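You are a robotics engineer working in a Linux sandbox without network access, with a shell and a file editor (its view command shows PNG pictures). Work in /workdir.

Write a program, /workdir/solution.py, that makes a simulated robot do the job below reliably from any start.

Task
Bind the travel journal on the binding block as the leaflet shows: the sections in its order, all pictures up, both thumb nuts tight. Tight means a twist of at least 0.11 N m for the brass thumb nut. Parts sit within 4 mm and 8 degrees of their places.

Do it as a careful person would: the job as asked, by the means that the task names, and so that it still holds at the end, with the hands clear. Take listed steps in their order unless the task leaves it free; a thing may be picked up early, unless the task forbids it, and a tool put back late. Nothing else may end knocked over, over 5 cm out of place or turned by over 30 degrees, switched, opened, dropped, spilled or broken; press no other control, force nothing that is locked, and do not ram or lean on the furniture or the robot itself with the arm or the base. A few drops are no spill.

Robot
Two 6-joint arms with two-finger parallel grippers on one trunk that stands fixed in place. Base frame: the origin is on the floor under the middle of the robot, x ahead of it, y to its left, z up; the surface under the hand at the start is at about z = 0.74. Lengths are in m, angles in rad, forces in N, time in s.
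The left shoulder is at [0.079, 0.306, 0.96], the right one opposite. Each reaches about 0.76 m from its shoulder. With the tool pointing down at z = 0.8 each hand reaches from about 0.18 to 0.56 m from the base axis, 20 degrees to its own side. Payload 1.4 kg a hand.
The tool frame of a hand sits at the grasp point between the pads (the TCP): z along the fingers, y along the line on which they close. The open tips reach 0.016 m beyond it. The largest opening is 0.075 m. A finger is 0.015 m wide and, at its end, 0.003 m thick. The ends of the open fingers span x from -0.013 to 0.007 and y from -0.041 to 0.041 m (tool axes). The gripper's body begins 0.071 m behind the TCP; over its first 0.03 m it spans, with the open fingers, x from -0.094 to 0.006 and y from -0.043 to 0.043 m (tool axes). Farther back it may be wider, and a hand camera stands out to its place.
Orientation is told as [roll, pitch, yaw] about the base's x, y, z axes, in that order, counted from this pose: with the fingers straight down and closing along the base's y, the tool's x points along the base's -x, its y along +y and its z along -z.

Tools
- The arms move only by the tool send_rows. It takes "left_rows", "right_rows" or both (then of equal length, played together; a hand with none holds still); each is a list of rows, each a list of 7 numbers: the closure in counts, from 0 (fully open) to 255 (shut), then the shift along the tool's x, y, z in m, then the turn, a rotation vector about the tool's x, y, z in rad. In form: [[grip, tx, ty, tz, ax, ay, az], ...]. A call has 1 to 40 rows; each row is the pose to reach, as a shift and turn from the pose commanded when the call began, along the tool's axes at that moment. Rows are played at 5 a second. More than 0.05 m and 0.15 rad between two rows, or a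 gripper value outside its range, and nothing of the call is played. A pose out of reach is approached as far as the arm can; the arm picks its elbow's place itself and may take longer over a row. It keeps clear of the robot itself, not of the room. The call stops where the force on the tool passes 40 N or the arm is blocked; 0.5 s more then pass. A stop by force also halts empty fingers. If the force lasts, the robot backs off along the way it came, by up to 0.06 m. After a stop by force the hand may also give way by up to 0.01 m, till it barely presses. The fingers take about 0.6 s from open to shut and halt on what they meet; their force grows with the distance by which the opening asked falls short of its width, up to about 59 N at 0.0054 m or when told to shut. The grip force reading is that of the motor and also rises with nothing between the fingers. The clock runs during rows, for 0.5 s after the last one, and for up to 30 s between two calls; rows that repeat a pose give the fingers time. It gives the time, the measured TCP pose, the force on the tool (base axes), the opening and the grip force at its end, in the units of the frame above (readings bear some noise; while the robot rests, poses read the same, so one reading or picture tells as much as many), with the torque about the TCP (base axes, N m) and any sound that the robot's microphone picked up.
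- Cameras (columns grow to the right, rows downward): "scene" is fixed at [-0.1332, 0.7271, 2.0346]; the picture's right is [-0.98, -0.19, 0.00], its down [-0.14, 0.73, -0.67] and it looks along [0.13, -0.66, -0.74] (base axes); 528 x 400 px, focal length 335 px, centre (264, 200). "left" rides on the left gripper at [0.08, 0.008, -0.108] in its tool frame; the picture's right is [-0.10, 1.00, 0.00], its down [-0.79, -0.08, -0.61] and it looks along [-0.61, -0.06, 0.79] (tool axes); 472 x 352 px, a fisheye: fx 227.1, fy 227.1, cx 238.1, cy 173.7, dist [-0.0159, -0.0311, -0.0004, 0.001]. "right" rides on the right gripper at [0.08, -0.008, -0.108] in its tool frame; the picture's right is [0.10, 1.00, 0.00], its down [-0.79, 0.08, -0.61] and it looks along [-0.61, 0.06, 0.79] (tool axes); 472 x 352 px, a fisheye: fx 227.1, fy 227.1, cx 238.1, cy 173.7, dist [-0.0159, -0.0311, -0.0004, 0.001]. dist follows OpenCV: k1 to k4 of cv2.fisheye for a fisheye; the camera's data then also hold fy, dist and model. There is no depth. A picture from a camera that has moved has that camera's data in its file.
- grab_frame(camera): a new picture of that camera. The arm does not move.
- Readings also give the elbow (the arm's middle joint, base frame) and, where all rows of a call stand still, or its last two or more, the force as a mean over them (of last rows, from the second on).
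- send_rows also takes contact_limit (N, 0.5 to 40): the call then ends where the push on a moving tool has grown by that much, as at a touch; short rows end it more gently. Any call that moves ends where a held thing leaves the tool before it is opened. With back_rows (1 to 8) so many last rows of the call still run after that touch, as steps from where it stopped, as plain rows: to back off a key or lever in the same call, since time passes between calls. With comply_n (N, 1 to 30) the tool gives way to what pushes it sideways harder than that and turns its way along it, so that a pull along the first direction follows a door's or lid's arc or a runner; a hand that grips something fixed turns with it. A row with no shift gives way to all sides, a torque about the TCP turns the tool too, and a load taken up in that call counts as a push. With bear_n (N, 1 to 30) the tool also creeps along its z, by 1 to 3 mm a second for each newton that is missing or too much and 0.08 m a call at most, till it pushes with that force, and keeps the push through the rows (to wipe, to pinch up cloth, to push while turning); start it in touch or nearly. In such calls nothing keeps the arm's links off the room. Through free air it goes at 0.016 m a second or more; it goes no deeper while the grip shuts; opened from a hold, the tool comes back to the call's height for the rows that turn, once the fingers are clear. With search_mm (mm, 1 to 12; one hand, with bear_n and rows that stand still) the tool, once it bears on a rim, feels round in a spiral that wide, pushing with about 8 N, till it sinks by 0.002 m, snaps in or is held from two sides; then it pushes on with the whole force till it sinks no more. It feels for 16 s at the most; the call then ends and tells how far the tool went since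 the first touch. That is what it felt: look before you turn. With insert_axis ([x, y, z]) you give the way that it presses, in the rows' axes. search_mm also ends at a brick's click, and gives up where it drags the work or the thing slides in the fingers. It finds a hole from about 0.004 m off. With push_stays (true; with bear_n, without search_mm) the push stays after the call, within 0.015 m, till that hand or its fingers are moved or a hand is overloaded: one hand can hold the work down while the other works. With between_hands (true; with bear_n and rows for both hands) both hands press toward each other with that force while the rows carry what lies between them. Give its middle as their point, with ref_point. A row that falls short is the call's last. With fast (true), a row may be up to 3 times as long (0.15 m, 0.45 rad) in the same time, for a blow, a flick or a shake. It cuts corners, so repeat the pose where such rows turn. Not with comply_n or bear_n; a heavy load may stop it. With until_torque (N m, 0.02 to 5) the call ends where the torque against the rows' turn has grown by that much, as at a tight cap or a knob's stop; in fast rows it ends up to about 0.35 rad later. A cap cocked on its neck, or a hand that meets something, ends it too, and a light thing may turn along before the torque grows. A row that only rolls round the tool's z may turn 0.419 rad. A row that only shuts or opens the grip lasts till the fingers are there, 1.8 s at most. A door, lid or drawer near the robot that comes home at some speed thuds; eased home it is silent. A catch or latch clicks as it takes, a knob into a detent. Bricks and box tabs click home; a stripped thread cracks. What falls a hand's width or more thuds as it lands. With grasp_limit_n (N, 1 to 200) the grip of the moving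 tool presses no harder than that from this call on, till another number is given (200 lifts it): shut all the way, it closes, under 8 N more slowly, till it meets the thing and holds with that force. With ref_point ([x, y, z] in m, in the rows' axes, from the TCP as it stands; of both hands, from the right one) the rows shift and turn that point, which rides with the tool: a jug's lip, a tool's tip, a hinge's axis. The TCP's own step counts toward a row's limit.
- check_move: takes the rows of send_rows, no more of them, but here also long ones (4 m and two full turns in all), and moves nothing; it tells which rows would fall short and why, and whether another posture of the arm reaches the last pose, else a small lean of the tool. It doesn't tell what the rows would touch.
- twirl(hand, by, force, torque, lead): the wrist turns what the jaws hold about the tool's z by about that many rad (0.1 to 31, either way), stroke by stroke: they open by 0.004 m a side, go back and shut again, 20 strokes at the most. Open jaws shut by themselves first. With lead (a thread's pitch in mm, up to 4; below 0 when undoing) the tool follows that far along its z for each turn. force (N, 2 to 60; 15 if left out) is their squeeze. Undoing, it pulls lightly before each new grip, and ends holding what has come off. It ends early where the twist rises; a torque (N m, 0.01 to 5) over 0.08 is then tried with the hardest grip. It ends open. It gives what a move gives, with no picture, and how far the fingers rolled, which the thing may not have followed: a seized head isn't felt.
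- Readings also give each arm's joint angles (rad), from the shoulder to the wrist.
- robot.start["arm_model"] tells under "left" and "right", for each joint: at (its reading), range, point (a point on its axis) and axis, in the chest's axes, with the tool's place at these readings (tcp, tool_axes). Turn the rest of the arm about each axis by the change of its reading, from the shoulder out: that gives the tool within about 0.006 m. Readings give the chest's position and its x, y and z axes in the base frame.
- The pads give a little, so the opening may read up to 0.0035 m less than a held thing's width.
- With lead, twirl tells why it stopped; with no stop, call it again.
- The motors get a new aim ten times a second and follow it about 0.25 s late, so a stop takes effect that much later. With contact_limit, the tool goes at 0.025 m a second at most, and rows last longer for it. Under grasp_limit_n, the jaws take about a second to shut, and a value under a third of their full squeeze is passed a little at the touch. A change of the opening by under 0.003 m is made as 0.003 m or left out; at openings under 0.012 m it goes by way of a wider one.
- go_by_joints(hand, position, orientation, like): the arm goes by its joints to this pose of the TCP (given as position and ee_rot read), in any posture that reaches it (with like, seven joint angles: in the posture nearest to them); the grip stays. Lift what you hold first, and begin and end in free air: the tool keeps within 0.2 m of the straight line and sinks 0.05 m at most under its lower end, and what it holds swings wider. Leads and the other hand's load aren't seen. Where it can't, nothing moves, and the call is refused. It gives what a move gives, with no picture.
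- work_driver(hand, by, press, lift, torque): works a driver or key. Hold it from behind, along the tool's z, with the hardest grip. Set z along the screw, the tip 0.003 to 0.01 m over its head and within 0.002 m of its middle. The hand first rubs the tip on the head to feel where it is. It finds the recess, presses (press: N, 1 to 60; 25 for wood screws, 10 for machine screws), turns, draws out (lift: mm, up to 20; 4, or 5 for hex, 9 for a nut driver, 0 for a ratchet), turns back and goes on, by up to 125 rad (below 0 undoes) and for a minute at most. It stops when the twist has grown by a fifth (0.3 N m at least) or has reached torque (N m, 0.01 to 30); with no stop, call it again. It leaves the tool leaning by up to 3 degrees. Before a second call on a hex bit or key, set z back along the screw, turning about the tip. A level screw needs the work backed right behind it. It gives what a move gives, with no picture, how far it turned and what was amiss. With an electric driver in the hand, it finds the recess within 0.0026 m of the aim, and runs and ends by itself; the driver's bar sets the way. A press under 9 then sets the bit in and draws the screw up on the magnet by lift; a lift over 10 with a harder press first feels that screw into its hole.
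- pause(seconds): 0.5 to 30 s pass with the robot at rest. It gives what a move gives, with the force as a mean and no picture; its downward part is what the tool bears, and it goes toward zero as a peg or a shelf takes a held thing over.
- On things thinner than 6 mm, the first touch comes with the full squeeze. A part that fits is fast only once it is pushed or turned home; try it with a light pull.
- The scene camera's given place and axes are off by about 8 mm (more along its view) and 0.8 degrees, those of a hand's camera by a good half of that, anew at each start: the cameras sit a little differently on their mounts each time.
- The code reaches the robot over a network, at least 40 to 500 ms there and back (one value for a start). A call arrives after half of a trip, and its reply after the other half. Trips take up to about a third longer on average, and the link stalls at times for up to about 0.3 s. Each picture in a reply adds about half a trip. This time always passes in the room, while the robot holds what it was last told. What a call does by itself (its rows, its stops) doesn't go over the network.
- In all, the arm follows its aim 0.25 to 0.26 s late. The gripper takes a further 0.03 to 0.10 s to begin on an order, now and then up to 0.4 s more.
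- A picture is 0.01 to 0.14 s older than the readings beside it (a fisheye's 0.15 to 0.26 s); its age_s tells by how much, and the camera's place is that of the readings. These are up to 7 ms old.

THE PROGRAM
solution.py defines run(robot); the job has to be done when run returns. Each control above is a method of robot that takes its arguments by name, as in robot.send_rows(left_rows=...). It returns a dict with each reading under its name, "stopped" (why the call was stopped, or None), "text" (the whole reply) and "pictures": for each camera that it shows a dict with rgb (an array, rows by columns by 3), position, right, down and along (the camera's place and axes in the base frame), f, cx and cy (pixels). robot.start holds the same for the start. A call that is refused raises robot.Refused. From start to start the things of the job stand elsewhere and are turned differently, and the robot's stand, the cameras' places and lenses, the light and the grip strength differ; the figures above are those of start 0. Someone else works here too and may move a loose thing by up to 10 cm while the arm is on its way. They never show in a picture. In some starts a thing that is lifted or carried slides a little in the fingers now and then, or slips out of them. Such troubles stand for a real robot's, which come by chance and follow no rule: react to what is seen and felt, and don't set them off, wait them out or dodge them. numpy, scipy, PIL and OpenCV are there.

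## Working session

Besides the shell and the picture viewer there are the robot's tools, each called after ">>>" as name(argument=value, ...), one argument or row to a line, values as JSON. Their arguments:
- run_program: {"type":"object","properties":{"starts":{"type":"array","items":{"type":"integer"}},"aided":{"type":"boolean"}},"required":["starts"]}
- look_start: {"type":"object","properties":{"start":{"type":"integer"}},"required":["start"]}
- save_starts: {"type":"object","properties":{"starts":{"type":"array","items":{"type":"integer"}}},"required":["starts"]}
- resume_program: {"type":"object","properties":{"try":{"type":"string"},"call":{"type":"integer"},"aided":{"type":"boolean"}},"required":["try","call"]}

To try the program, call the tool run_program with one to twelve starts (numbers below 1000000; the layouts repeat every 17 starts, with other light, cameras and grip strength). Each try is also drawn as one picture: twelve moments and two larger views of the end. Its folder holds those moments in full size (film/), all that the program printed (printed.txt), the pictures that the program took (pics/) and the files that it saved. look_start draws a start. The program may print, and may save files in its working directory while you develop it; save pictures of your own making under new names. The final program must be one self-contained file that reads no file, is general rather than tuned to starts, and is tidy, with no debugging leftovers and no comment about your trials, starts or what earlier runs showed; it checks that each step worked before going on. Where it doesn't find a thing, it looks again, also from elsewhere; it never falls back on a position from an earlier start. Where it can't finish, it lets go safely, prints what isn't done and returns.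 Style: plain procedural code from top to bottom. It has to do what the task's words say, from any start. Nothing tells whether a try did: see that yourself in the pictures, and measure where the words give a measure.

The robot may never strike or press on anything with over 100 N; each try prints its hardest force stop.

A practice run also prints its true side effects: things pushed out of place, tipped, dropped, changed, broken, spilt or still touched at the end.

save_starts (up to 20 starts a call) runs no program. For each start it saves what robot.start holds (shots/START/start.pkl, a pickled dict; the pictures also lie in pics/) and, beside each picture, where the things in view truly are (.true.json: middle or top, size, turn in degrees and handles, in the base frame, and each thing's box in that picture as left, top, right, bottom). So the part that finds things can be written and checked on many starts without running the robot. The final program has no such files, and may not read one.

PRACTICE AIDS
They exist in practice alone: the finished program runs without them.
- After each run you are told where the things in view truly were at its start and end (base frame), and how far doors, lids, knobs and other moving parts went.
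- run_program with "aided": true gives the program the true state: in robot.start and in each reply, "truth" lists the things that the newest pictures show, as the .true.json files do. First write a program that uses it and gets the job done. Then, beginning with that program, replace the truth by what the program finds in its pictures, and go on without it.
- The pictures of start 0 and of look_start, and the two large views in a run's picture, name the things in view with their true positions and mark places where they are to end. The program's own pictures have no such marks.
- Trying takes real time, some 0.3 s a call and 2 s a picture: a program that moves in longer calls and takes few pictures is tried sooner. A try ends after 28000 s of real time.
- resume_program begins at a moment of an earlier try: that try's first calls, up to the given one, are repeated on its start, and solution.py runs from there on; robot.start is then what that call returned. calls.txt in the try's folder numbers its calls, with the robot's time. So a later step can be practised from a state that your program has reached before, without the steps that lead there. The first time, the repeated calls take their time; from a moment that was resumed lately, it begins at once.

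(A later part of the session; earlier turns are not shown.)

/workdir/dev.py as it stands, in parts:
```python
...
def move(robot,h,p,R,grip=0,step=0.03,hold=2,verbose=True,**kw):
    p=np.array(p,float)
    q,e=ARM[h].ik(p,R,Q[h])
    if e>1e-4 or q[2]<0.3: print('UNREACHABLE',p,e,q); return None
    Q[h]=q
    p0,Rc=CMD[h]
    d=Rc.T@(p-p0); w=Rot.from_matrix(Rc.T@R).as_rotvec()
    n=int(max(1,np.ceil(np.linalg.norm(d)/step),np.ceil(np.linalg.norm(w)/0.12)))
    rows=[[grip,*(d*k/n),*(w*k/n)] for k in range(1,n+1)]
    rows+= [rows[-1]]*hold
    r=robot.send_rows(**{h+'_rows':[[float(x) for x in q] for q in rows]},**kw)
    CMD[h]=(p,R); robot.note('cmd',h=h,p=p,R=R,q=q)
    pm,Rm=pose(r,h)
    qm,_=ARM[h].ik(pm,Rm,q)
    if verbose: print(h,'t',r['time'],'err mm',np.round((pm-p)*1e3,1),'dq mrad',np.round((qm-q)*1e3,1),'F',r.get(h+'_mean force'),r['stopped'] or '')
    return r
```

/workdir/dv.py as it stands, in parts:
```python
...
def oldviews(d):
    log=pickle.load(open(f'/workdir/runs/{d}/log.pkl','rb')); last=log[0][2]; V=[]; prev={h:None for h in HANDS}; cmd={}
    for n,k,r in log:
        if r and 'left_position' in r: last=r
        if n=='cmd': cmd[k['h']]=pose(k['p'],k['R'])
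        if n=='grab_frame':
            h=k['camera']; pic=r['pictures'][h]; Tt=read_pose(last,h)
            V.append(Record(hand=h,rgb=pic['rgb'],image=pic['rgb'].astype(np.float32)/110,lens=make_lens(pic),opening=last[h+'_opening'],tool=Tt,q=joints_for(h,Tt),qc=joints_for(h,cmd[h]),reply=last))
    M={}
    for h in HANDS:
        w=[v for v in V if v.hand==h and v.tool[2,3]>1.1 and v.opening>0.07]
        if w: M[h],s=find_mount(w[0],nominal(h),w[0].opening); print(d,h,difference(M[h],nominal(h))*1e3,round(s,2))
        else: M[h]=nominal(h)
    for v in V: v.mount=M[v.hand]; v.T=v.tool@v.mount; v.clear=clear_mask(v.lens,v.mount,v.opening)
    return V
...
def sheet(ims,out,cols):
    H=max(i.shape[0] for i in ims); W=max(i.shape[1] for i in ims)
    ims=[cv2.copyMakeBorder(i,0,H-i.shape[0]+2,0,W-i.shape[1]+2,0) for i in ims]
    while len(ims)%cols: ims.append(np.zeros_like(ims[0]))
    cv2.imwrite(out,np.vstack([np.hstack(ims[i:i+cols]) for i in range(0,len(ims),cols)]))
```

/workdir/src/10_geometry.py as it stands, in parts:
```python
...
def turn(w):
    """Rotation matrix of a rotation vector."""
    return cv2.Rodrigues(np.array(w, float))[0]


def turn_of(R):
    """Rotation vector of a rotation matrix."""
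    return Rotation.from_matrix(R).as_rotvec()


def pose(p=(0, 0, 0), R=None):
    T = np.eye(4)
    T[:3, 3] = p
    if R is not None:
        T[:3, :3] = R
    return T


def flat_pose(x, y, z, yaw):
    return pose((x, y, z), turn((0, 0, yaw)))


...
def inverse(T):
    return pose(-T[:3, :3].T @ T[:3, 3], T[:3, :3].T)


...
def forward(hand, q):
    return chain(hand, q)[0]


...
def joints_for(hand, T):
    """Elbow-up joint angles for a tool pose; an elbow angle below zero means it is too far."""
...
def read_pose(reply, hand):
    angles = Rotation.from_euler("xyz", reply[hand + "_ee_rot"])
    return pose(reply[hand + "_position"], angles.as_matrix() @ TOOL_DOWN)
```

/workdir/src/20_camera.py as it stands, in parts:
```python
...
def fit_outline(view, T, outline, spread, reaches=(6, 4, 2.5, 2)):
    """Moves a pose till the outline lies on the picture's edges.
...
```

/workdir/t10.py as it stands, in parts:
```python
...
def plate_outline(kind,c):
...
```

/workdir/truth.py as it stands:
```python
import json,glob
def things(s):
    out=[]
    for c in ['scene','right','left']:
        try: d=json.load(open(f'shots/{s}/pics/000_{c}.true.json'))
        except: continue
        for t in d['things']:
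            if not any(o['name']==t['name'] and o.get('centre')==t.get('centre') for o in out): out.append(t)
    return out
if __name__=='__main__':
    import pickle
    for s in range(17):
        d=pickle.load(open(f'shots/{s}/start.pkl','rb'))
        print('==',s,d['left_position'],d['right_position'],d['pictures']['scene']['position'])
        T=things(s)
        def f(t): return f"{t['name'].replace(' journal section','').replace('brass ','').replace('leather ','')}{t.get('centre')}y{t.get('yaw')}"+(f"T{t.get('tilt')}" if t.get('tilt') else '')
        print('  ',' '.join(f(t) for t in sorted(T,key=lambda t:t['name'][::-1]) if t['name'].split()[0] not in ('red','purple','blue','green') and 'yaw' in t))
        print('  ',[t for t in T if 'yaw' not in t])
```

>>> run_program(
  starts=[1,6,14],
  aided=true,
)

```text
start 1: the program ran to its end; ended at 83 s after 93 calls; force stops 0; side effects: none; picture: runs/007_start1/film.png
truly, at the start (base frame, m): binding block middle [0.421, 0.021, 0.755], turned -90.0 degrees; brass post bar middle [0.353, -0.402, 0.77], turned 85.0 degrees; black back cover middle [0.272, 0.005, 0.756], turned -85.0 degrees; purple journal section middle [0.388, -0.194, 0.756], turned -87.0 degrees; yellow journal section middle [0.295, 0.229, 0.756], turned -83.0 degrees; teal journal section middle [0.557, 0.263, 0.756], turned -83.0 degrees; red journal section middle [0.476, -0.189, 0.756], turned -87.0 degrees; green journal section middle [0.383, 0.24, 0.756], turned -83.0 degrees; pink journal section middle [0.564, -0.185, 0.756], turned -87.0 degrees; blue journal section middle [0.47, 0.251, 0.756], turned -83.0 degrees; orange journal section middle [0.301, -0.199, 0.756], turned -87.0 degrees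; brown front cover middle [0.563, 0.039, 0.756], turned -85.0 degrees; leather washer middle [0.394, -0.33, 0.758], turned 90.0 degrees; leather washer middle [0.444, -0.33, 0.758], turned 90.0 degrees; brass thumb nut middle [0.516, -0.371, 0.748], turned -1.0 degrees; brass thumb nut middle [0.429, -0.415, 0.746], turned -68.0 degrees
truly, at the end (base frame, m): binding block middle [0.421, 0.021, 0.755], turned -90.0 degrees; brass post bar middle [0.353, -0.402, 0.77], turned 85.0 degrees; black back cover middle [0.272, 0.005, 0.756], turned -85.0 degrees; purple journal section middle [0.388, -0.194, 0.756], turned -87.0 degrees; yellow journal section middle [0.295, 0.229, 0.756], turned -83.0 degrees; teal journal section middle [0.557, 0.263, 0.756], turned -83.0 degrees; red journal section middle [0.476, -0.189, 0.756], turned -87.0 degrees; green journal section middle [0.383, 0.24, 0.756], turned -83.0 degrees; pink journal section middle [0.564, -0.185, 0.756], turned -87.0 degrees; blue journal section middle [0.47, 0.251, 0.756], turned -83.0 degrees; orange journal section middle [0.301, -0.199, 0.756], turned -87.0 degrees; brown front cover middle [0.563, 0.039, 0.756], turned -85.0 degrees; leather washer middle [0.394, -0.33, 0.758], turned 90.0 degrees; leather washer middle [0.444, -0.33, 0.758], turned 90.0 degrees; brass thumb nut middle [0.516, -0.371, 0.748], turned -1.0 degrees; brass thumb nut middle [0.429, -0.415, 0.746], turned -68.0 degrees
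time: 83.4
left_position: [0.2802, 0.2688, 0.8454]
left_ee_rot: [-0.035, -0.003, -1.582]
left_contact_force: [-1.9, 0.7, -0.1]
left_mean force: [-1.76, -0.01, -0.07]
left_ft_torque: [0.02, 0.0, 0.01]
left_opening: 0.075
left_gripper_force: 0.1
left_joint angles: [0.319, 0.033, 0.0, 2.356, 0.784, 1.557, -1.264]
left_elbow: [0.0871, 0.2911, 1.224]
right_position: [0.2814, -0.2707, 0.8467]
right_ee_rot: [0.023, 0.025, 1.562]
right_contact_force: [-1.0, -0.4, 0.0]
right_mean force: [-0.8, -0.75, -0.26]
right_ft_torque: [0.06, -0.02, 0.05]
right_opening: 0.075
right_gripper_force: 0.1
right_joint angles: [0.332, 0.037, 0.0, 2.356, 0.78, 1.587, -1.23]
right_elbow: [0.0882, -0.2898, 1.224]
chest position: [0.0, 0.0, 0.9602]
chest axes: [[1.0, 0.0, 0.0], [0.0, 1.0, 0.0], [0.0, 0.0, 1.0]]
dict_keys(['stopped', 'text', 'time', 'left_position', 'left_ee_rot', 'left_contact_force', 'left_mean force', 'left_ft_torque', 'left_opening', 'left_gripper_force', 'left_joint angles', 'left_elbow', 'right_position', 'right_ee_rot', 'right_contact_force', 'right_mean force', 'right_ft_torque', 'right_opening', 'right_gripper_force', 'right_joint angles', 'right_elbow', 'chest position', 'chest axes', 'truth', 'pictures'])

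start 6: the program ran to its end; ended at 92 s after 93 calls; force stops 0; side effects: none; picture: runs/007_start6/film.png
truly, at the start (base frame, m): binding block middle [0.408, 0.07, 0.755], turned -91.0 degrees; brass post bar middle [0.561, -0.361, 0.77], turned 125.0 degrees; black back cover middle [0.257, 0.059, 0.756], turned -86.0 degrees; purple journal section middle [0.386, -0.15, 0.756], turned -89.0 degrees; yellow journal section middle [0.278, 0.28, 0.756], turned -90.0 degrees; teal journal section middle [0.542, 0.281, 0.756], turned -90.0 degrees; red journal section middle [0.474, -0.148, 0.756], turned -89.0 degrees; green journal section middle [0.366, 0.28, 0.756], turned -90.0 degrees; pink journal section middle [0.562, -0.146, 0.756], turned -89.0 degrees; blue journal section middle [0.454, 0.281, 0.756], turned -90.0 degrees; orange journal section middle [0.298, -0.151, 0.756], turned -89.0 degrees; brown front cover middle [0.566, 0.052, 0.756], turned -73.0 degrees; leather washer middle [0.385, -0.288, 0.758], turned 90.0 degrees; leather washer middle [0.435, -0.288, 0.758], turned 90.0 degrees; brass thumb nut middle [0.26, -0.354, 0.746], turned 176.0 degrees; brass thumb nut middle [0.323, -0.002, 0.746], turned 9.0 degrees
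truly, at the end (base frame, m): binding block middle [0.408, 0.07, 0.755], turned -91.0 degrees; brass post bar middle [0.561, -0.361, 0.77], turned 125.0 degrees; black back cover middle [0.257, 0.059, 0.756], turned -86.0 degrees; purple journal section middle [0.386, -0.15, 0.756], turned -89.0 degrees; yellow journal section middle [0.278, 0.28, 0.756], turned -90.0 degrees; teal journal section middle [0.542, 0.281, 0.756], turned -90.0 degrees; red journal section middle [0.474, -0.148, 0.756], turned -89.0 degrees; green journal section middle [0.366, 0.28, 0.756], turned -90.0 degrees; pink journal section middle [0.562, -0.146, 0.756], turned -89.0 degrees; blue journal section middle [0.454, 0.281, 0.756], turned -90.0 degrees; orange journal section middle [0.298, -0.151, 0.756], turned -89.0 degrees; brown front cover middle [0.566, 0.052, 0.756], turned -73.0 degrees; leather washer middle [0.385, -0.288, 0.758], turned 90.0 degrees; leather washer middle [0.435, -0.288, 0.758], turned 90.0 degrees; brass thumb nut middle [0.26, -0.354, 0.746], turned 176.0 degrees; brass thumb nut middle [0.323, -0.002, 0.746], turned 9.0 degrees
time: 91.4
left_position: [0.2802, 0.2681, 0.845]
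left_ee_rot: [-0.038, -0.005, -1.581]
left_contact_force: [-2.2, 0.2, -1.1]
left_mean force: [-1.27, 0.06, -0.1]
left_ft_torque: [0.02, -0.01, 0.0]
left_opening: 0.0749
left_gripper_force: 0.1
left_joint angles: [0.321, 0.038, 0.0, 2.354, 0.784, 1.553, -1.262]
left_elbow: [0.0879, 0.291, 1.2241]
right_position: [0.2793, -0.2706, 0.8465]
right_ee_rot: [0.026, 0.021, 1.562]
right_contact_force: [-1.4, -0.9, 0.6]
right_mean force: [-1.31, -0.85, -0.19]
right_ft_torque: [0.04, -0.01, 0.02]
right_opening: 0.0749
right_gripper_force: 0.0
right_joint angles: [0.332, 0.031, 0.0, 2.36, 0.784, 1.583, -1.23]
right_elbow: [0.0871, -0.2909, 1.224]
chest position: [-0.0001, 0.0001, 0.96]
chest axes: [[1.0, 0.0, 0.0], [0.0, 1.0, 0.0], [0.0, 0.0, 1.0]]
dict_keys(['stopped', 'text', 'time', 'left_position', 'left_ee_rot', 'left_contact_force', 'left_mean force', 'left_ft_torque', 'left_opening', 'left_gripper_force', 'left_joint angles', 'left_elbow', 'right_position', 'right_ee_rot', 'right_contact_force', 'right_mean force', 'right_ft_torque', 'right_opening', 'right_gripper_force', 'right_joint angles', 'right_elbow', 'chest position', 'chest axes', 'truth', 'pictures'])

start 14: the program ran to its end; ended at 100 s after 93 calls; force stops 0; side effects: none; picture: runs/007_start14/film.png
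truly, at the start (base frame, m): binding block middle [0.407, 0.027, 0.755], turned -74.0 degrees; brass post bar middle [0.385, -0.405, 0.77], turned 15.0 degrees; black back cover middle [0.279, 0.053, 0.756], turned -89.0 degrees; purple journal section middle [0.361, -0.195, 0.756], turned -90.0 degrees; yellow journal section middle [0.27, 0.273, 0.756], turned -80.0 degrees; teal journal section middle [0.53, 0.318, 0.756], turned -80.0 degrees; red journal section middle [0.449, -0.195, 0.756], turned -90.0 degrees; green journal section middle [0.357, 0.288, 0.756], turned -80.0 degrees; pink journal section middle [0.537, -0.195, 0.756], turned -90.0 degrees; blue journal section middle [0.444, 0.303, 0.756], turned -80.0 degrees; orange journal section middle [0.273, -0.195, 0.756], turned -90.0 degrees; brown front cover middle [0.55, 0.023, 0.756], turned -90.0 degrees; leather washer middle [0.382, -0.322, 0.758], turned 91.0 degrees; leather washer middle [0.432, -0.322, 0.758], turned 91.0 degrees; brass thumb nut middle [0.491, -0.404, 0.746], turned 81.0 degrees; brass thumb nut middle [0.21, -0.135, 0.746], turned -151.0 degrees
truly, at the end (base frame, m): binding block middle [0.407, 0.027, 0.755], turned -74.0 degrees; brass post bar middle [0.385, -0.405, 0.77], turned 15.0 degrees; black back cover middle [0.279, 0.053, 0.756], turned -89.0 degrees; purple journal section middle [0.361, -0.195, 0.756], turned -90.0 degrees; yellow journal section middle [0.27, 0.273, 0.756], turned -80.0 degrees; teal journal section middle [0.53, 0.318, 0.756], turned -80.0 degrees; red journal section middle [0.449, -0.195, 0.756], turned -90.0 degrees; green journal section middle [0.357, 0.288, 0.756], turned -80.0 degrees; pink journal section middle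 [0.537, -0.195, 0.756], turned -90.0 degrees; blue journal section middle [0.444, 0.303, 0.756], turned -80.0 degrees; orange journal section middle [0.273, -0.195, 0.756], turned -90.0 degrees; brown front cover middle [0.55, 0.023, 0.756], turned -90.0 degrees; leather washer middle [0.382, -0.322, 0.758], turned 91.0 degrees; leather washer middle [0.432, -0.322, 0.758], turned 91.0 degrees; brass thumb nut middle [0.491, -0.404, 0.746], turned 81.0 degrees; brass thumb nut middle [0.21, -0.135, 0.746], turned -151.0 degrees
time: 100.2
left_position: [0.2788, 0.269, 0.8451]
left_ee_rot: [-0.042, -0.005, -1.581]
left_contact_force: [-1.8, 0.3, -0.3]
left_mean force: [-1.71, 0.05, 0.1]
left_ft_torque: [-0.02, 0.0, 0.01]
left_opening: 0.0751
left_gripper_force: 0.0
left_joint angles: [0.318, 0.035, 0.0, 2.358, 0.787, 1.553, -1.262]
left_elbow: [0.088, 0.291, 1.2242]
right_position: [0.2793, -0.2712, 0.847]
right_ee_rot: [0.03, 0.021, 1.56]
right_contact_force: [-1.2, -0.6, -0.1]
right_mean force: [-0.97, -0.58, -0.14]
right_ft_torque: [0.02, 0.0, 0.03]
right_opening: 0.0751
right_gripper_force: 0.1
right_joint angles: [0.328, 0.031, 0.0, 2.356, 0.787, 1.581, -1.232]
right_elbow: [0.0871, -0.2909, 1.2241]
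chest position: [-0.0002, 0.0002, 0.9599]
chest axes: [[1.0, 0.0, 0.0], [0.0, 1.0, 0.0], [0.0, 0.0, 1.0]]
dict_keys(['stopped', 'text', 'time', 'left_position', 'left_ee_rot', 'left_contact_force', 'left_mean force', 'left_ft_torque', 'left_opening', 'left_gripper_force', 'left_joint angles', 'left_elbow', 'right_position', 'right_ee_rot', 'right_contact_force', 'right_mean force', 'right_ft_torque', 'right_opening', 'right_gripper_force', 'right_joint angles', 'right_elbow', 'chest position', 'chest axes', 'truth', 'pictures'])
```

```bash
cd /workdir; cat > t13.py <<'E'
from dv import *
import matplotlib; matplotlib.use('Agg'); import matplotlib.pyplot as plt
fig,ax=plt.subplots(3,6,figsize=(19,10))
for d in ('007_start1','007_start6','007_start14'):
    log=pickle.load(open(f'runs/{d}/log.pkl','rb'))
    for h in HANDS:
        Q=[];QC=[]
        for n,k,r in log:
            if n=='send_rows': last=r
            if n=='cmd' and k['h']==h: Q.append(joints_for(h,read_pose(last,h))); QC.append(joints_for(h,pose(k['p'],k['R'])))
        Q=np.array(Q);QC=np.array(QC); cuts=[0,39,55,71]
        for s in range(3):
            q=Q[cuts[s]:cuts[s+1]]; c=QC[cuts[s]:cuts[s+1]]
            for j in range(6): ax[s,j].plot((c[:,j]-c[0,j])*1e3,(q[:,j]-c[:,j])*1e3 if 0 else (q[:,j]-c[0,j])*1e3,'.-',lw=0.6); ax[s,j].grid(True)
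plt.tight_layout(); plt.savefig('v/a.png',dpi=90)
E
python3 t13.py
```

```text
Traceback (most recent call last):
  File "/workdir/t13.py", line 2, in <module>
    import matplotlib; matplotlib.use('Agg'); import matplotlib.pyplot as plt
    ^^^^^^^^^^^^^^^^^
ModuleNotFoundError: No module named 'matplotlib'
```

View /workdir/v/a.png

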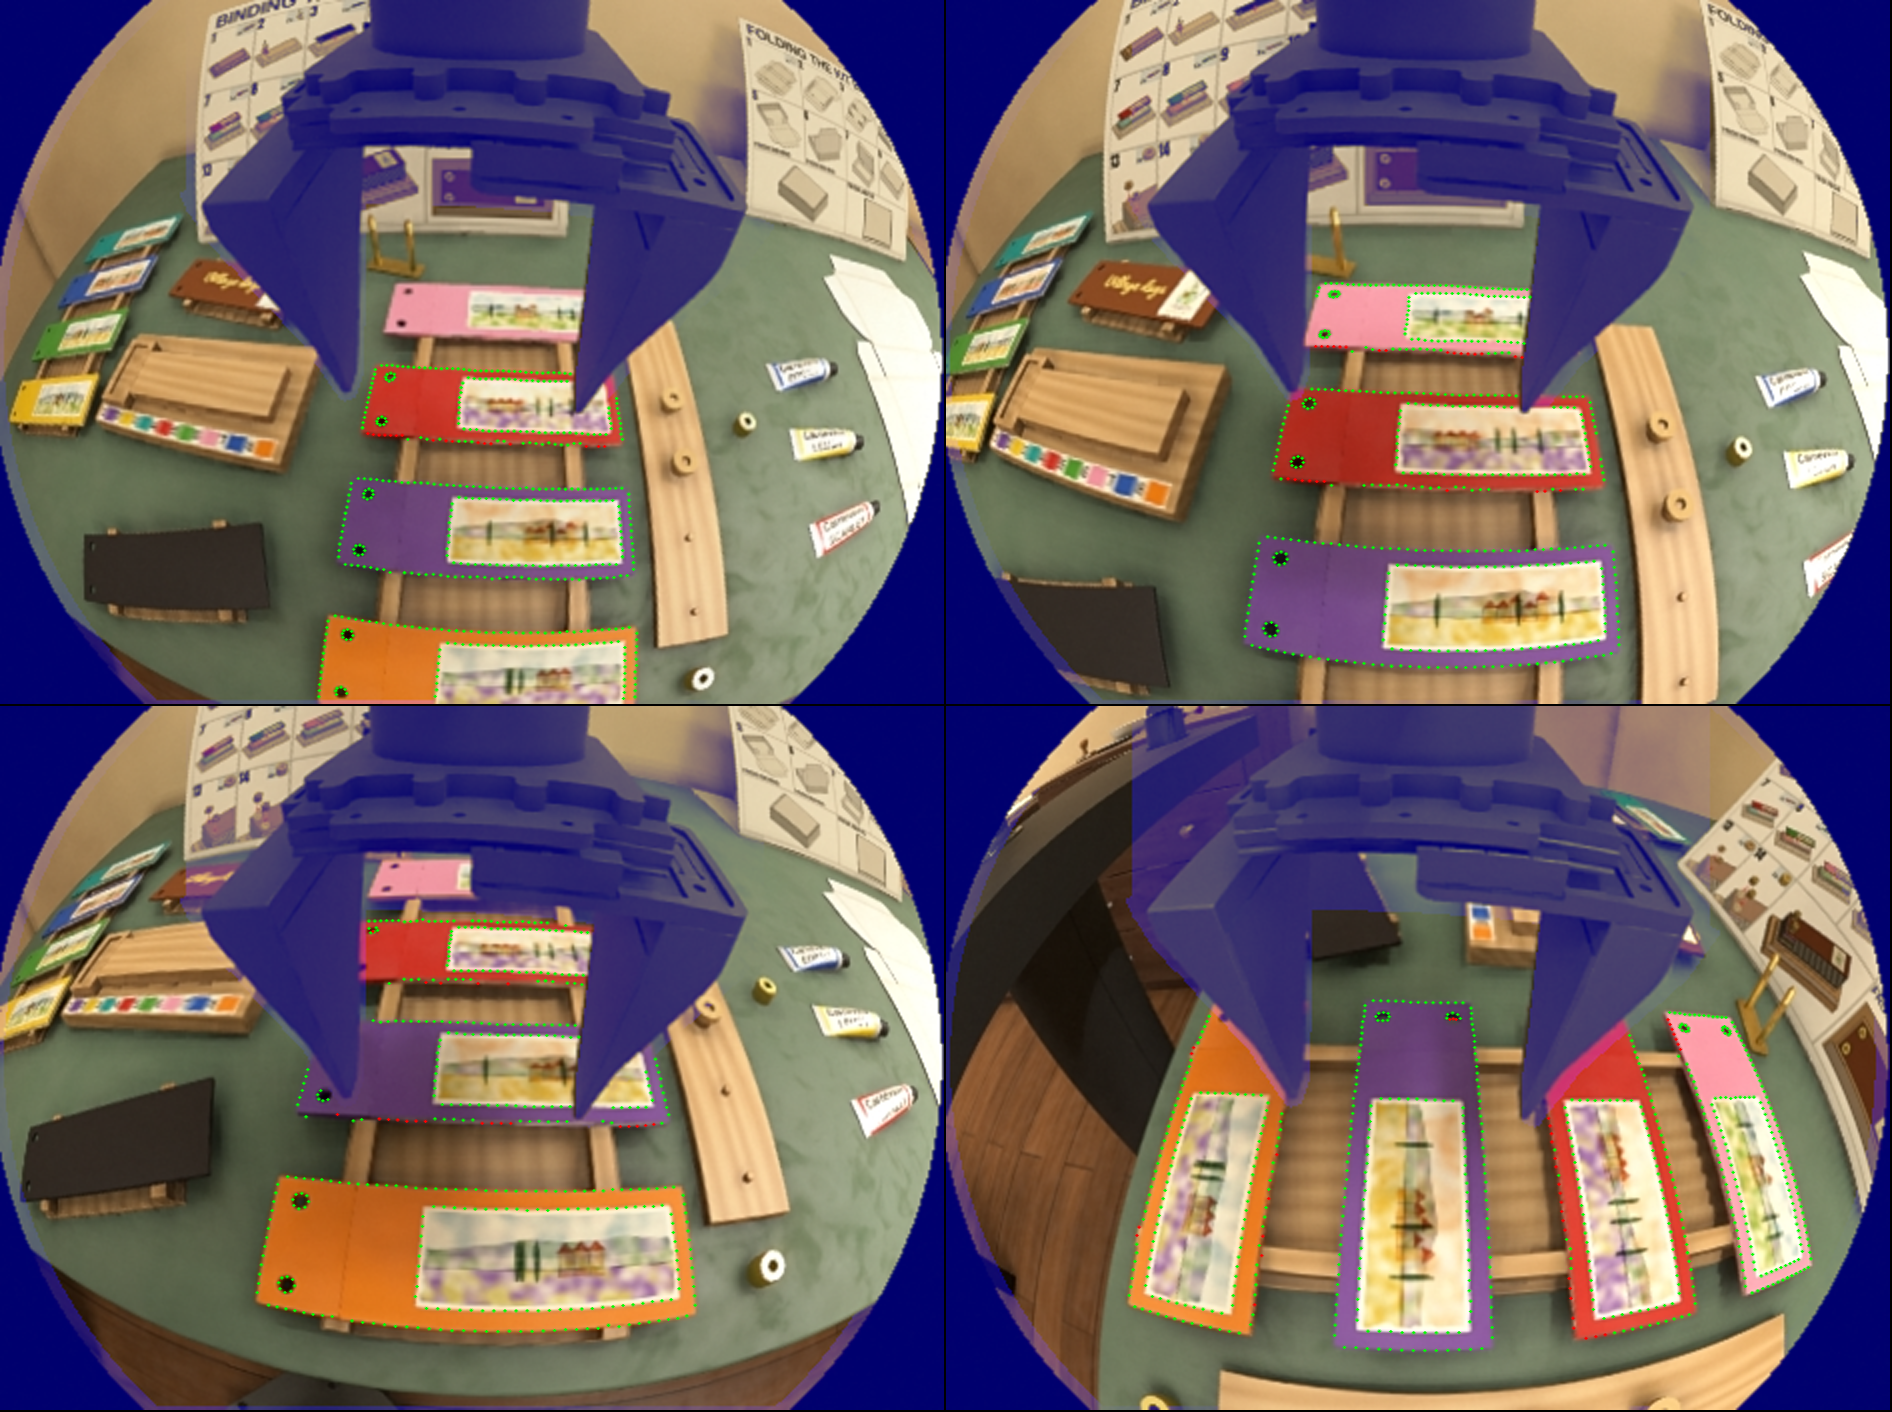

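```bash
cd /workdir; cat >> dv.py <<'E'
COLS=[(200,0,0),(0,140,0),(0,0,220),(160,0,160),(0,140,200),(120,120,0),(0,0,0),(120,120,120)]
def plot(series,w=300,h=260,title='',line=True):
    im=np.full((h,w,3),255,np.uint8); X=np.concatenate([s[0] for s in series]); Y=np.concatenate([s[1] for s in series])
    x0,x1,y0,y1=X.min(),X.max()+1e-9,Y.min(),Y.max()+1e-9
    f=lambda x,y:(int(30+(x-x0)/(x1-x0)*(w-36)),int(h-16-(y-y0)/(y1-y0)*(h-30)))
    def ticks(a,b):
        s=10**np.floor(np.log10((b-a)/2.5)); s*=[1,2,5][int(np.searchsorted([2,5],(b-a)/2.5/s))]; return np.arange(np.ceil(a/s),b/s)*s
    for t in ticks(x0,x1): cv2.line(im,f(t,y0),f(t,y1),(220,220,220)); cv2.putText(im,f'{t:g}',(f(t,y0)[0]-8,h-3),0,0.35,(0,0,0))
    for t in ticks(y0,y1): cv2.line(im,f(x0,t),f(x1,t),(220,220,220)); cv2.putText(im,f'{t:g}',(1,f(x0,t)[1]+3),0,0.35,(0,0,0))
    for k,(x,y) in enumerate(series):
        P=[f(a,b) for a,b in zip(x,y)]
        if line: cv2.polylines(im,[np.array(P)],False,COLS[k%8],1,cv2.LINE_AA)
        for p in P: cv2.circle(im,p,1+(not line),COLS[k%8],-1)
    cv2.putText(im,title,(34,11),0,0.4,(0,0,0)); return im
E
cat > t13.py <<'E'
from dv import *
S={}
for d in ('007_start1','007_start6','007_start14'):
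    log=pickle.load(open(f'runs/{d}/log.pkl','rb'))
    for h in HANDS:
        Q=[];QC=[]
        for n,k,r in log:
            if n=='send_rows': last=r
            if n=='cmd' and k['h']==h: Q.append(joints_for(h,read_pose(last,h))); QC.append(joints_for(h,pose(k['p'],k['R'])))
        Q=np.array(Q);QC=np.array(QC); cuts=[0,39,55,71]
        for s in range(3):
            q=Q[cuts[s]:cuts[s+1]]; c=QC[cuts[s]:cuts[s+1]]
            for j in range(6): S.setdefault((s,j),[]).append(((c[:,j]-c[0,j])*1e3,(q[:,j]-c[0,j])*1e3))
sheet([plot(S[k],title=str(k)) for k in sorted(S)],'v/a.png',6)
E
python3 t13.py
```

```text
(no output)
```

View /workdir/v/a.png

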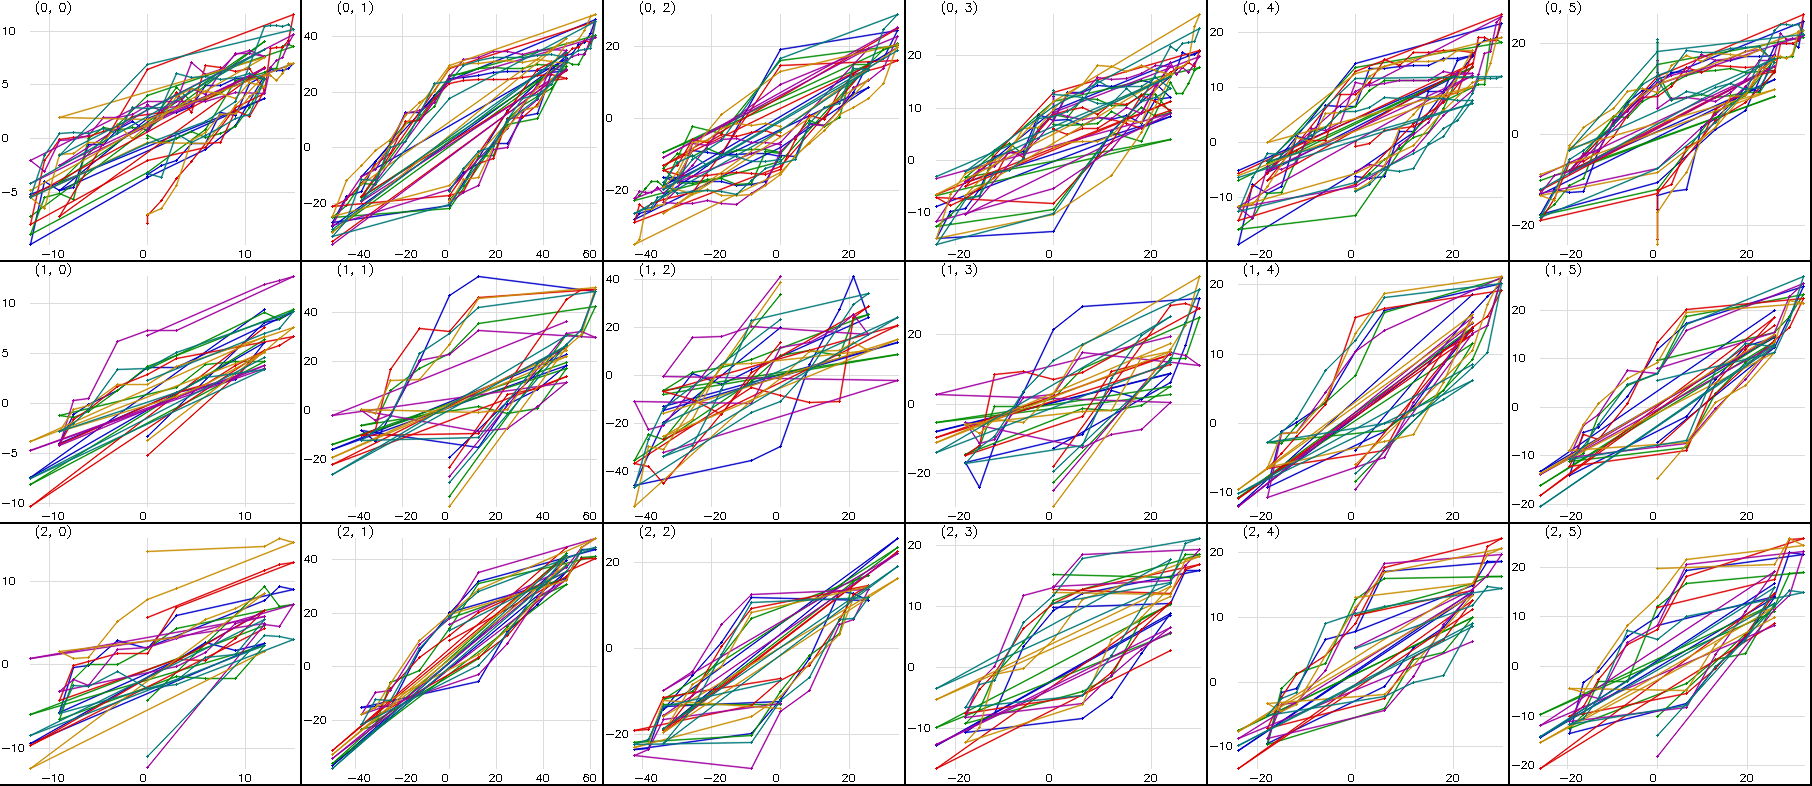

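```bash
cd /workdir; cat > t14.py <<'E'
from dv import *
from t10 import plate_outline
from truth import things
np.set_printoptions(precision=1)
d='007_start6'; h='right'
log=pickle.load(open(f'runs/{d}/log.pkl','rb'))
T={t['name'].split()[0]:t for t in things(6) if 'section' in t['name']}
REF={k:a[100:160,100:200].mean((0,1)) for k,a in pickle.load(open('rect.pkl','rb')).items()}
V=oldviews(d); iv=0; P=None; c0=None; i=0
for n,k,r in log:
    if n=='send_rows': last=r
    if n=='cmd' and k['h']==h:
        i+=1
        if i>39: break
        q=joints_for(h,read_pose(last,h)); c=joints_for(h,pose(k['p'],k['R']))
        if c0 is None: c0=c
        qr=np.array(last[h+'_joint angles'])[[0,1,3,4,5,6]]
        print(i,last['time'],'cmd',(c-c0)*1e3,'q',(q-c0)*1e3,'qj',((qr-c0)*1e3).round(0))
    if n=='grab_frame':
        v=V[iv]; iv+=1; t=T['purple']
        P0=flat_pose(*t['centre'][:2],0.758,np.radians(t['yaw']))
        f=fit_outline(v,P0,plate_outline('section',REF['purple']),[.01,.01,.01,.05,.05,.05],(20,14,10,6,4,2,2))
        if P is None: P=f.T
        qt=joints_for(h,P@inverse(f.T)@v.T@inverse(v.mount)); print(' '*56,'true',(qt-c0)*1e3,round(f.support,2))
E
python3 t14.py
```

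```text
1 3.6 cmd [0. 0. 0. 0. 0. 0.] q [  3.2 -18.7  -9.8  12.8  -5.6  16.3] qj [  4. -20.  -9.  13.  -5.  17.]
2 4.5 cmd [0. 0. 0. 0. 0. 0.] q [  0.6 -19.4  -7.3   9.1  -5.3   5.8] qj [  2. -18.  -9.  10.  -5.   7.]
                                                         true [  0.6 -19.4  -7.3   9.1  -5.3   5.8] 0.98
3 5.8 cmd [ 1.5  6.2 -4.2  3.   3.   3.2] q [  2.7 -16.   -6.5   8.4  -4.    7.8] qj [  2. -16.  -7.  10.  -4.   7.]
4 6.8 cmd [ 3.  12.5 -8.5  6.   6.   6.5] q [  2.9 -13.6  -6.6   7.9  -4.4   8. ] qj [  2. -13.  -7.   8.  -4.   7.]
                                                         true [  0.9  10.3 -40.   37.1  -6.5   5.5] 0.93
5 8.1 cmd [  4.5  18.8 -12.7   9.    9.    9.7] q [ 4.7 -0.5 -5.7  8.1 -0.4  7.7] qj [ 6.  1. -7. 10.  0.  9.]
6 9.0 cmd [  6.  25. -17.  12.  12.  13.] q [ 4.1  0.2 -5.8  8.1  1.5  7.1] qj [ 4.  1. -7.  8.  2.  7.]
                                                         true [  3.2   8.4 -20.7  19.6   4.9   9.4] 0.93
7 10.4 cmd [  7.5  31.2 -21.2  15.   15.   16.3] q [ 6.1 12.7 -7.6 10.1  3.7  9.2] qj [ 6. 12. -7. 10.  3.  9.]
8 11.3 cmd [  9.   37.5 -25.5  18.   18.   19.5] q [ 7.9 17.2 -6.9  9.   7.9 12.1] qj [ 8. 17. -7. 10.  7. 12.]
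                                                         true [ 4.9 11.3 -2.5  0.4 13.5 13. ] 0.95
9 12.6 cmd [ 10.5  43.8 -29.7  21.   21.   22.7] q [  7.9  30.  -19.6  14.2  12.7  16.2] qj [  8.  31. -21.  15.  12.  16.]
10 13.6 cmd [ 12.  50. -34.  24.  24.  26.] q [  7.6  35.  -23.3  18.   12.5  16.1] qj [  8.  34. -21.  17.  12.  17.]
                                                         true [  6.6  34.4 -28.2  17.5  20.8  19.9] 0.96
11 14.8 cmd [ 10.5  43.8 -29.7  21.   21.   22.7] q [  8.2  35.1 -23.5  18.1  12.5  18.6] qj [  8.  34. -23.  17.  12.  17.]
12 15.8 cmd [  9.   37.5 -25.5  18.   18.   19.5] q [  7.8  34.9 -23.7  16.6  12.9  18.2] qj [  8.  34. -23.  15.  12.  17.]
                                                         true [  7.6  32.7 -26.2  15.3  22.1  22.2] 0.97
13 17.1 cmd [  7.5  31.2 -21.2  15.   15.   16.3] q [  6.4  33.3 -22.7  15.6  11.3  16.7] qj [  6.  34. -23.  17.  12.  17.]
14 18.1 cmd [  6.  25. -17.  12.  12.  13.] q [  5.9  34.6 -23.7  15.4  11.3  16.3] qj [  6.  34. -23.  15.  12.  17.]
                                                         true [  8.2  31.8 -24.9  14.   22.9  22.1] 0.96
15 19.4 cmd [  4.5  18.8 -12.7   9.    9.    9.7] q [  7.1  34.4 -23.9  15.8  11.2  17.4] qj [  8.  33. -23.  15.  12.  17.]
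16 20.3 cmd [ 3.  12.5 -8.5  6.   6.   6.5] q [  3.4  32.3 -21.   12.7  10.8  13.7] qj [  4.  33. -21.  15.  10.  16.]
                                                         true [  6.   41.9 -35.8  24.2  18.4  18.4] 0.99
17 21.6 cmd [ 1.5  6.2 -4.2  3.   3.   3.2] q [  2.6  31.7 -18.5  12.8  10.4  12.9] qj [  2.  33. -18.  12.  10.  12.]
18 22.6 cmd [0. 0. 0. 0. 0. 0.] q [ 3.1 25.6 -9.1  7.6 10.9 11.4] qj [ 4. 26. -7.  6. 10. 12.]
                                                         true [ 6.6 23.7 -6.2  0.4 19.8 17. ] 0.97
19 23.9 cmd [-1.5 -6.3  4.2 -3.  -3.  -3.2] q [ 2.3 16.2 -5.1  4.1  3.7  8.3] qj [ 2. 15. -5.  6.  3.  9.]
20 24.9 cmd [ -3.  -12.5   8.5  -6.   -6.   -6.5] q [ 2.  13.3 -1.5  1.   2.3  5. ] qj [ 2. 12. -0.  1.  3.  5.]
                                                         true [ 5.6  9.7  3.8 -6.7 11.3  7.9] 0.97
21 26.2 cmd [ -4.5 -18.8  12.8  -9.   -9.   -9.8] q [ 2.  12.4 -2.   1.5  2.5  3. ] qj [ 2. 10. -0.  1.  3.  3.]
22 27.1 cmd [ -6. -25.  17. -12. -12. -13.] q [ 0.2  1.1  2.4 -1.2 -3.6 -3.8] qj [ 1.  1.  2.  1. -5. -4.]
                                                         true [  2.   17.7 -20.3  18.6   1.1  -1.4] 0.99
23 28.4 cmd [ -7.5 -31.2  21.2 -15.  -15.  -16.3] q [-0.1 -7.9  8.7 -1.8 -4.9 -4.1] qj [ 1. -7.  9. -1. -5. -4.]
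24 29.3 cmd [ -9.  -37.5  25.5 -18.  -18.  -19.5] q [ -0.2 -10.4  10.5  -4.1  -4.3  -8.2] qj [  1. -11.  12.  -6.  -5.  -9.]
                                                         true [ 1.1 -9.2 11.2 -7.4  1.3 -7.7] 0.99
25 30.8 cmd [-10.5 -43.8  29.8 -21.  -21.  -22.8] q [ -3.1 -18.3  13.9  -7.6 -13.8  -9. ] qj [ -3. -18.  14.  -8. -12.  -9.]
26 31.8 cmd [-12. -50.  34. -24. -24. -26.] q [ -2.1 -28.   22.9 -11.7 -11.9 -12.9] qj [ -3. -27.  21.  -9. -14. -12.]
                                                         true [ -2.5 -12.3   3.4   4.9 -10.1 -14.2] 0.98
27 33.1 cmd [0. 0. 0. 0. 0. 0.] q [  3.4 -14.9   9.4  -5.4  -7.9  -7.5] qj [  2. -14.  10.  -6.  -9.  -9.]
28 34.0 cmd [  6.  25. -17.  12.  12.  13.] q [ 3.5  7.1 -2.4  2.2 -1.5  4.4] qj [ 4.  7. -2.  3. -2.  5.]
                                                         true [  4.9 -11.4  20.3 -23.8  10.3  10.8] 0.99
29 35.3 cmd [  9.   37.5 -25.5  18.   18.   19.5] q [  4.3  22.7 -13.2   9.1   5.   10.4] qj [  4.  22. -14.  10.   5.  10.]
30 36.2 cmd [ 12.  50. -34.  24.  24.  26.] q [  4.2  31.2 -21.   18.7   9.6  17.6] qj [  6.  31. -19.  19.  10.  19.]
                                                         true [  3.6  25.1 -17.    9.5  18.5  22. ] 0.97
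31 37.7 cmd [ 12.6  52.5 -35.7  25.2  25.2  27.3] q [  6.6  32.7 -19.3  16.4  12.4  22. ] qj [  6.  33. -19.  19.  12.  21.]
32 38.7 cmd [ 13.2  55.  -37.4  26.4  26.4  28.6] q [  7.3  33.5 -20.5  17.7  16.3  20.8] qj [  8.  33. -21.  19.  17.  21.]
                                                         true [  5.3  25.9 -14.8   6.   23.7  23.4] 0.95
33 39.9 cmd [ 13.8  57.5 -39.1  27.6  27.6  29.9] q [  7.5  33.4 -20.5  16.8  16.5  21.1] qj [  8.  33. -21.  17.  17.  21.]
34 40.9 cmd [ 14.4  60.  -40.8  28.8  28.8  31.2] q [  8.8  39.  -20.4  18.6  21.9  20.7] qj [  9.  40. -21.  20.  21.  21.]
                                                         true [  7.   28.7 -12.3   4.2  30.   25.4] 0.97
35 42.4 cmd [ 15.   62.5 -42.5  30.   30.   32.5] q [  9.7  39.6 -22.1  19.9  22.9  21.6] qj [  9.  40. -23.  20.  22.  21.]
36 43.3 cmd [0. 0. 0. 0. 0. 0.] q [ 2.7 24.3 -6.7  9.2  9.2 11. ] qj [ 2. 26. -7. 12. 10. 12.]
                                                         true [  7.   33.5 -23.   20.4  17.   14.3] 0.97
37 44.6 cmd [ -9.  -37.5  25.5 -18.  -18.  -19.5] q [ -2.5 -19.4  19.5 -10.4  -5.   -8.4] qj [ -3. -18.  19.  -9.  -5.  -9.]
38 45.7 cmd [ 12.  50. -34.  24.  24.  26.] q [  6.5  28.2 -10.7   9.1  12.3  14.9] qj [  6.  28. -11.  10.  12.  16.]
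                                                         true [  3.3  45.4 -44.5  33.1  18.4  18.6] 0.98
39 47.1 cmd [-12. -50.  34. -24. -24. -26.] q [ -4.2 -34.5  25.4  -3.5 -11.7  -9.1] qj [ -5. -34.  24.  -2. -11.  -9.]
```

```bash
cd /workdir; cat > solution.py <<'E'
import sys; sys.path.insert(0,'/workdir')
from dv import *
def run(robot):
    rng=np.random.default_rng(int(abs(robot.start['left_position'][1])*1e4))
    C={}; Q={}; data=[]
    def readq(r,h):
        a=np.array(r[h+'_joint angles'])[[0,1,3,4,5,6]]
        if h=='left': a=np.array([-a[0],a[1],a[2],a[3],np.pi-a[4],-a[5]])
        return a
    def note(kind,r,h,**k): data.append(dict(kind=kind,h=h,t=r['time'],qj=readq(r,h),qp=joints_for(h,read_pose(r,h)),c=joints_for(h,C[h]),F=r[h+'_contact_force'],M=r[h+'_ft_torque'],**k)); Q[h]=(data[-1]['qj']+data[-1]['qp'])/2
    for h in ('left','right'):
        C[h]=pose((0.33,0.3*SIDE[h],0.93),TOOL_DOWN)
        r=robot.go_by_joints(hand=h,position=list(C[h][:3,3]),orientation=[0,0,0]); note('sync',r,h); print(r['time'],r['stopped'],(Q[h]-joints_for(h,C[h]))*1e3)
    r=robot.go_by_joints(hand=h,position=list(C[h][:3,3]),orientation=[0,0,0]); note('sync',r,h); print(r['time'],r['stopped'],(Q[h]-joints_for(h,C[h]))*1e3,r['text'][:200])
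    band=np.array([5,22,13,11,9,11])*1e-3; bias=np.array([0,4,0,2,0,0])*1e-3
    for i in range(70):
        k={}; info={}
        big=i%5==0
        if big: n=14
        else: n=int(rng.choice([1,2,4,8]))
        ease=bool(rng.integers(2))
        for h in HANDS:
            while True:
                if big:
                    T=pose((rng.uniform(.25,.6),SIDE[h]*rng.uniform(.18,.4),rng.uniform(.86,.9)),turn((rng.uniform(-.3,.3),rng.uniform(-.3,.1),0))@turn((0,0,-SIDE[h]*rng.uniform(.3,1.6)))@TOOL_DOWN); q=joints_for(h,T)
                else:
                    q=Q[h]+rng.uniform(-1,1,6)*rng.choice([0.01,0.03,0.08])*min(1,n/3+0.3); T=forward(h,q)
                    if not(0.85<T[2,3]<0.95): continue
                if q[2]>0.5 and abs(q[3])<1.45 and abs(q[5])<1.95: break
            d=np.sign(q-Q[h]); s=np.arange(0,n+1)/n
            if ease: s=s*s*(3-2*s)
            cs=[Q[h]+(q-Q[h])*x-bias+d*band*(0.8 if x==0 else 1) for x in s]
            rows=[]
            for c in cs:
                D=inverse(C[h])@forward(h,c); rows.append([0,*D[:3,3],*turn_of(D[:3,:3])])
            k[h+'_rows']=[[float(x) for x in r] for r in rows]; info[h]=dict(q0=Q[h],goal=q,n=n,ease=ease,c0=joints_for(h,C[h]),Cn=forward(h,cs[-1]))
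        try: r=robot.send_rows(**k)
        except robot.Refused as e: print('refused',str(e)[:80]); continue
        if r['stopped']: print(r['stopped'])
        for h in HANDS: C[h]=info[h].pop('Cn'); note('move',r,h,**info[h])
        if i%7==3:
            r=robot.pause(seconds=1)
            for h in HANDS: note('pause',r,h)
    pickle.dump(data,open('data.pkl','wb'))
E
```

```text
(no output)
```

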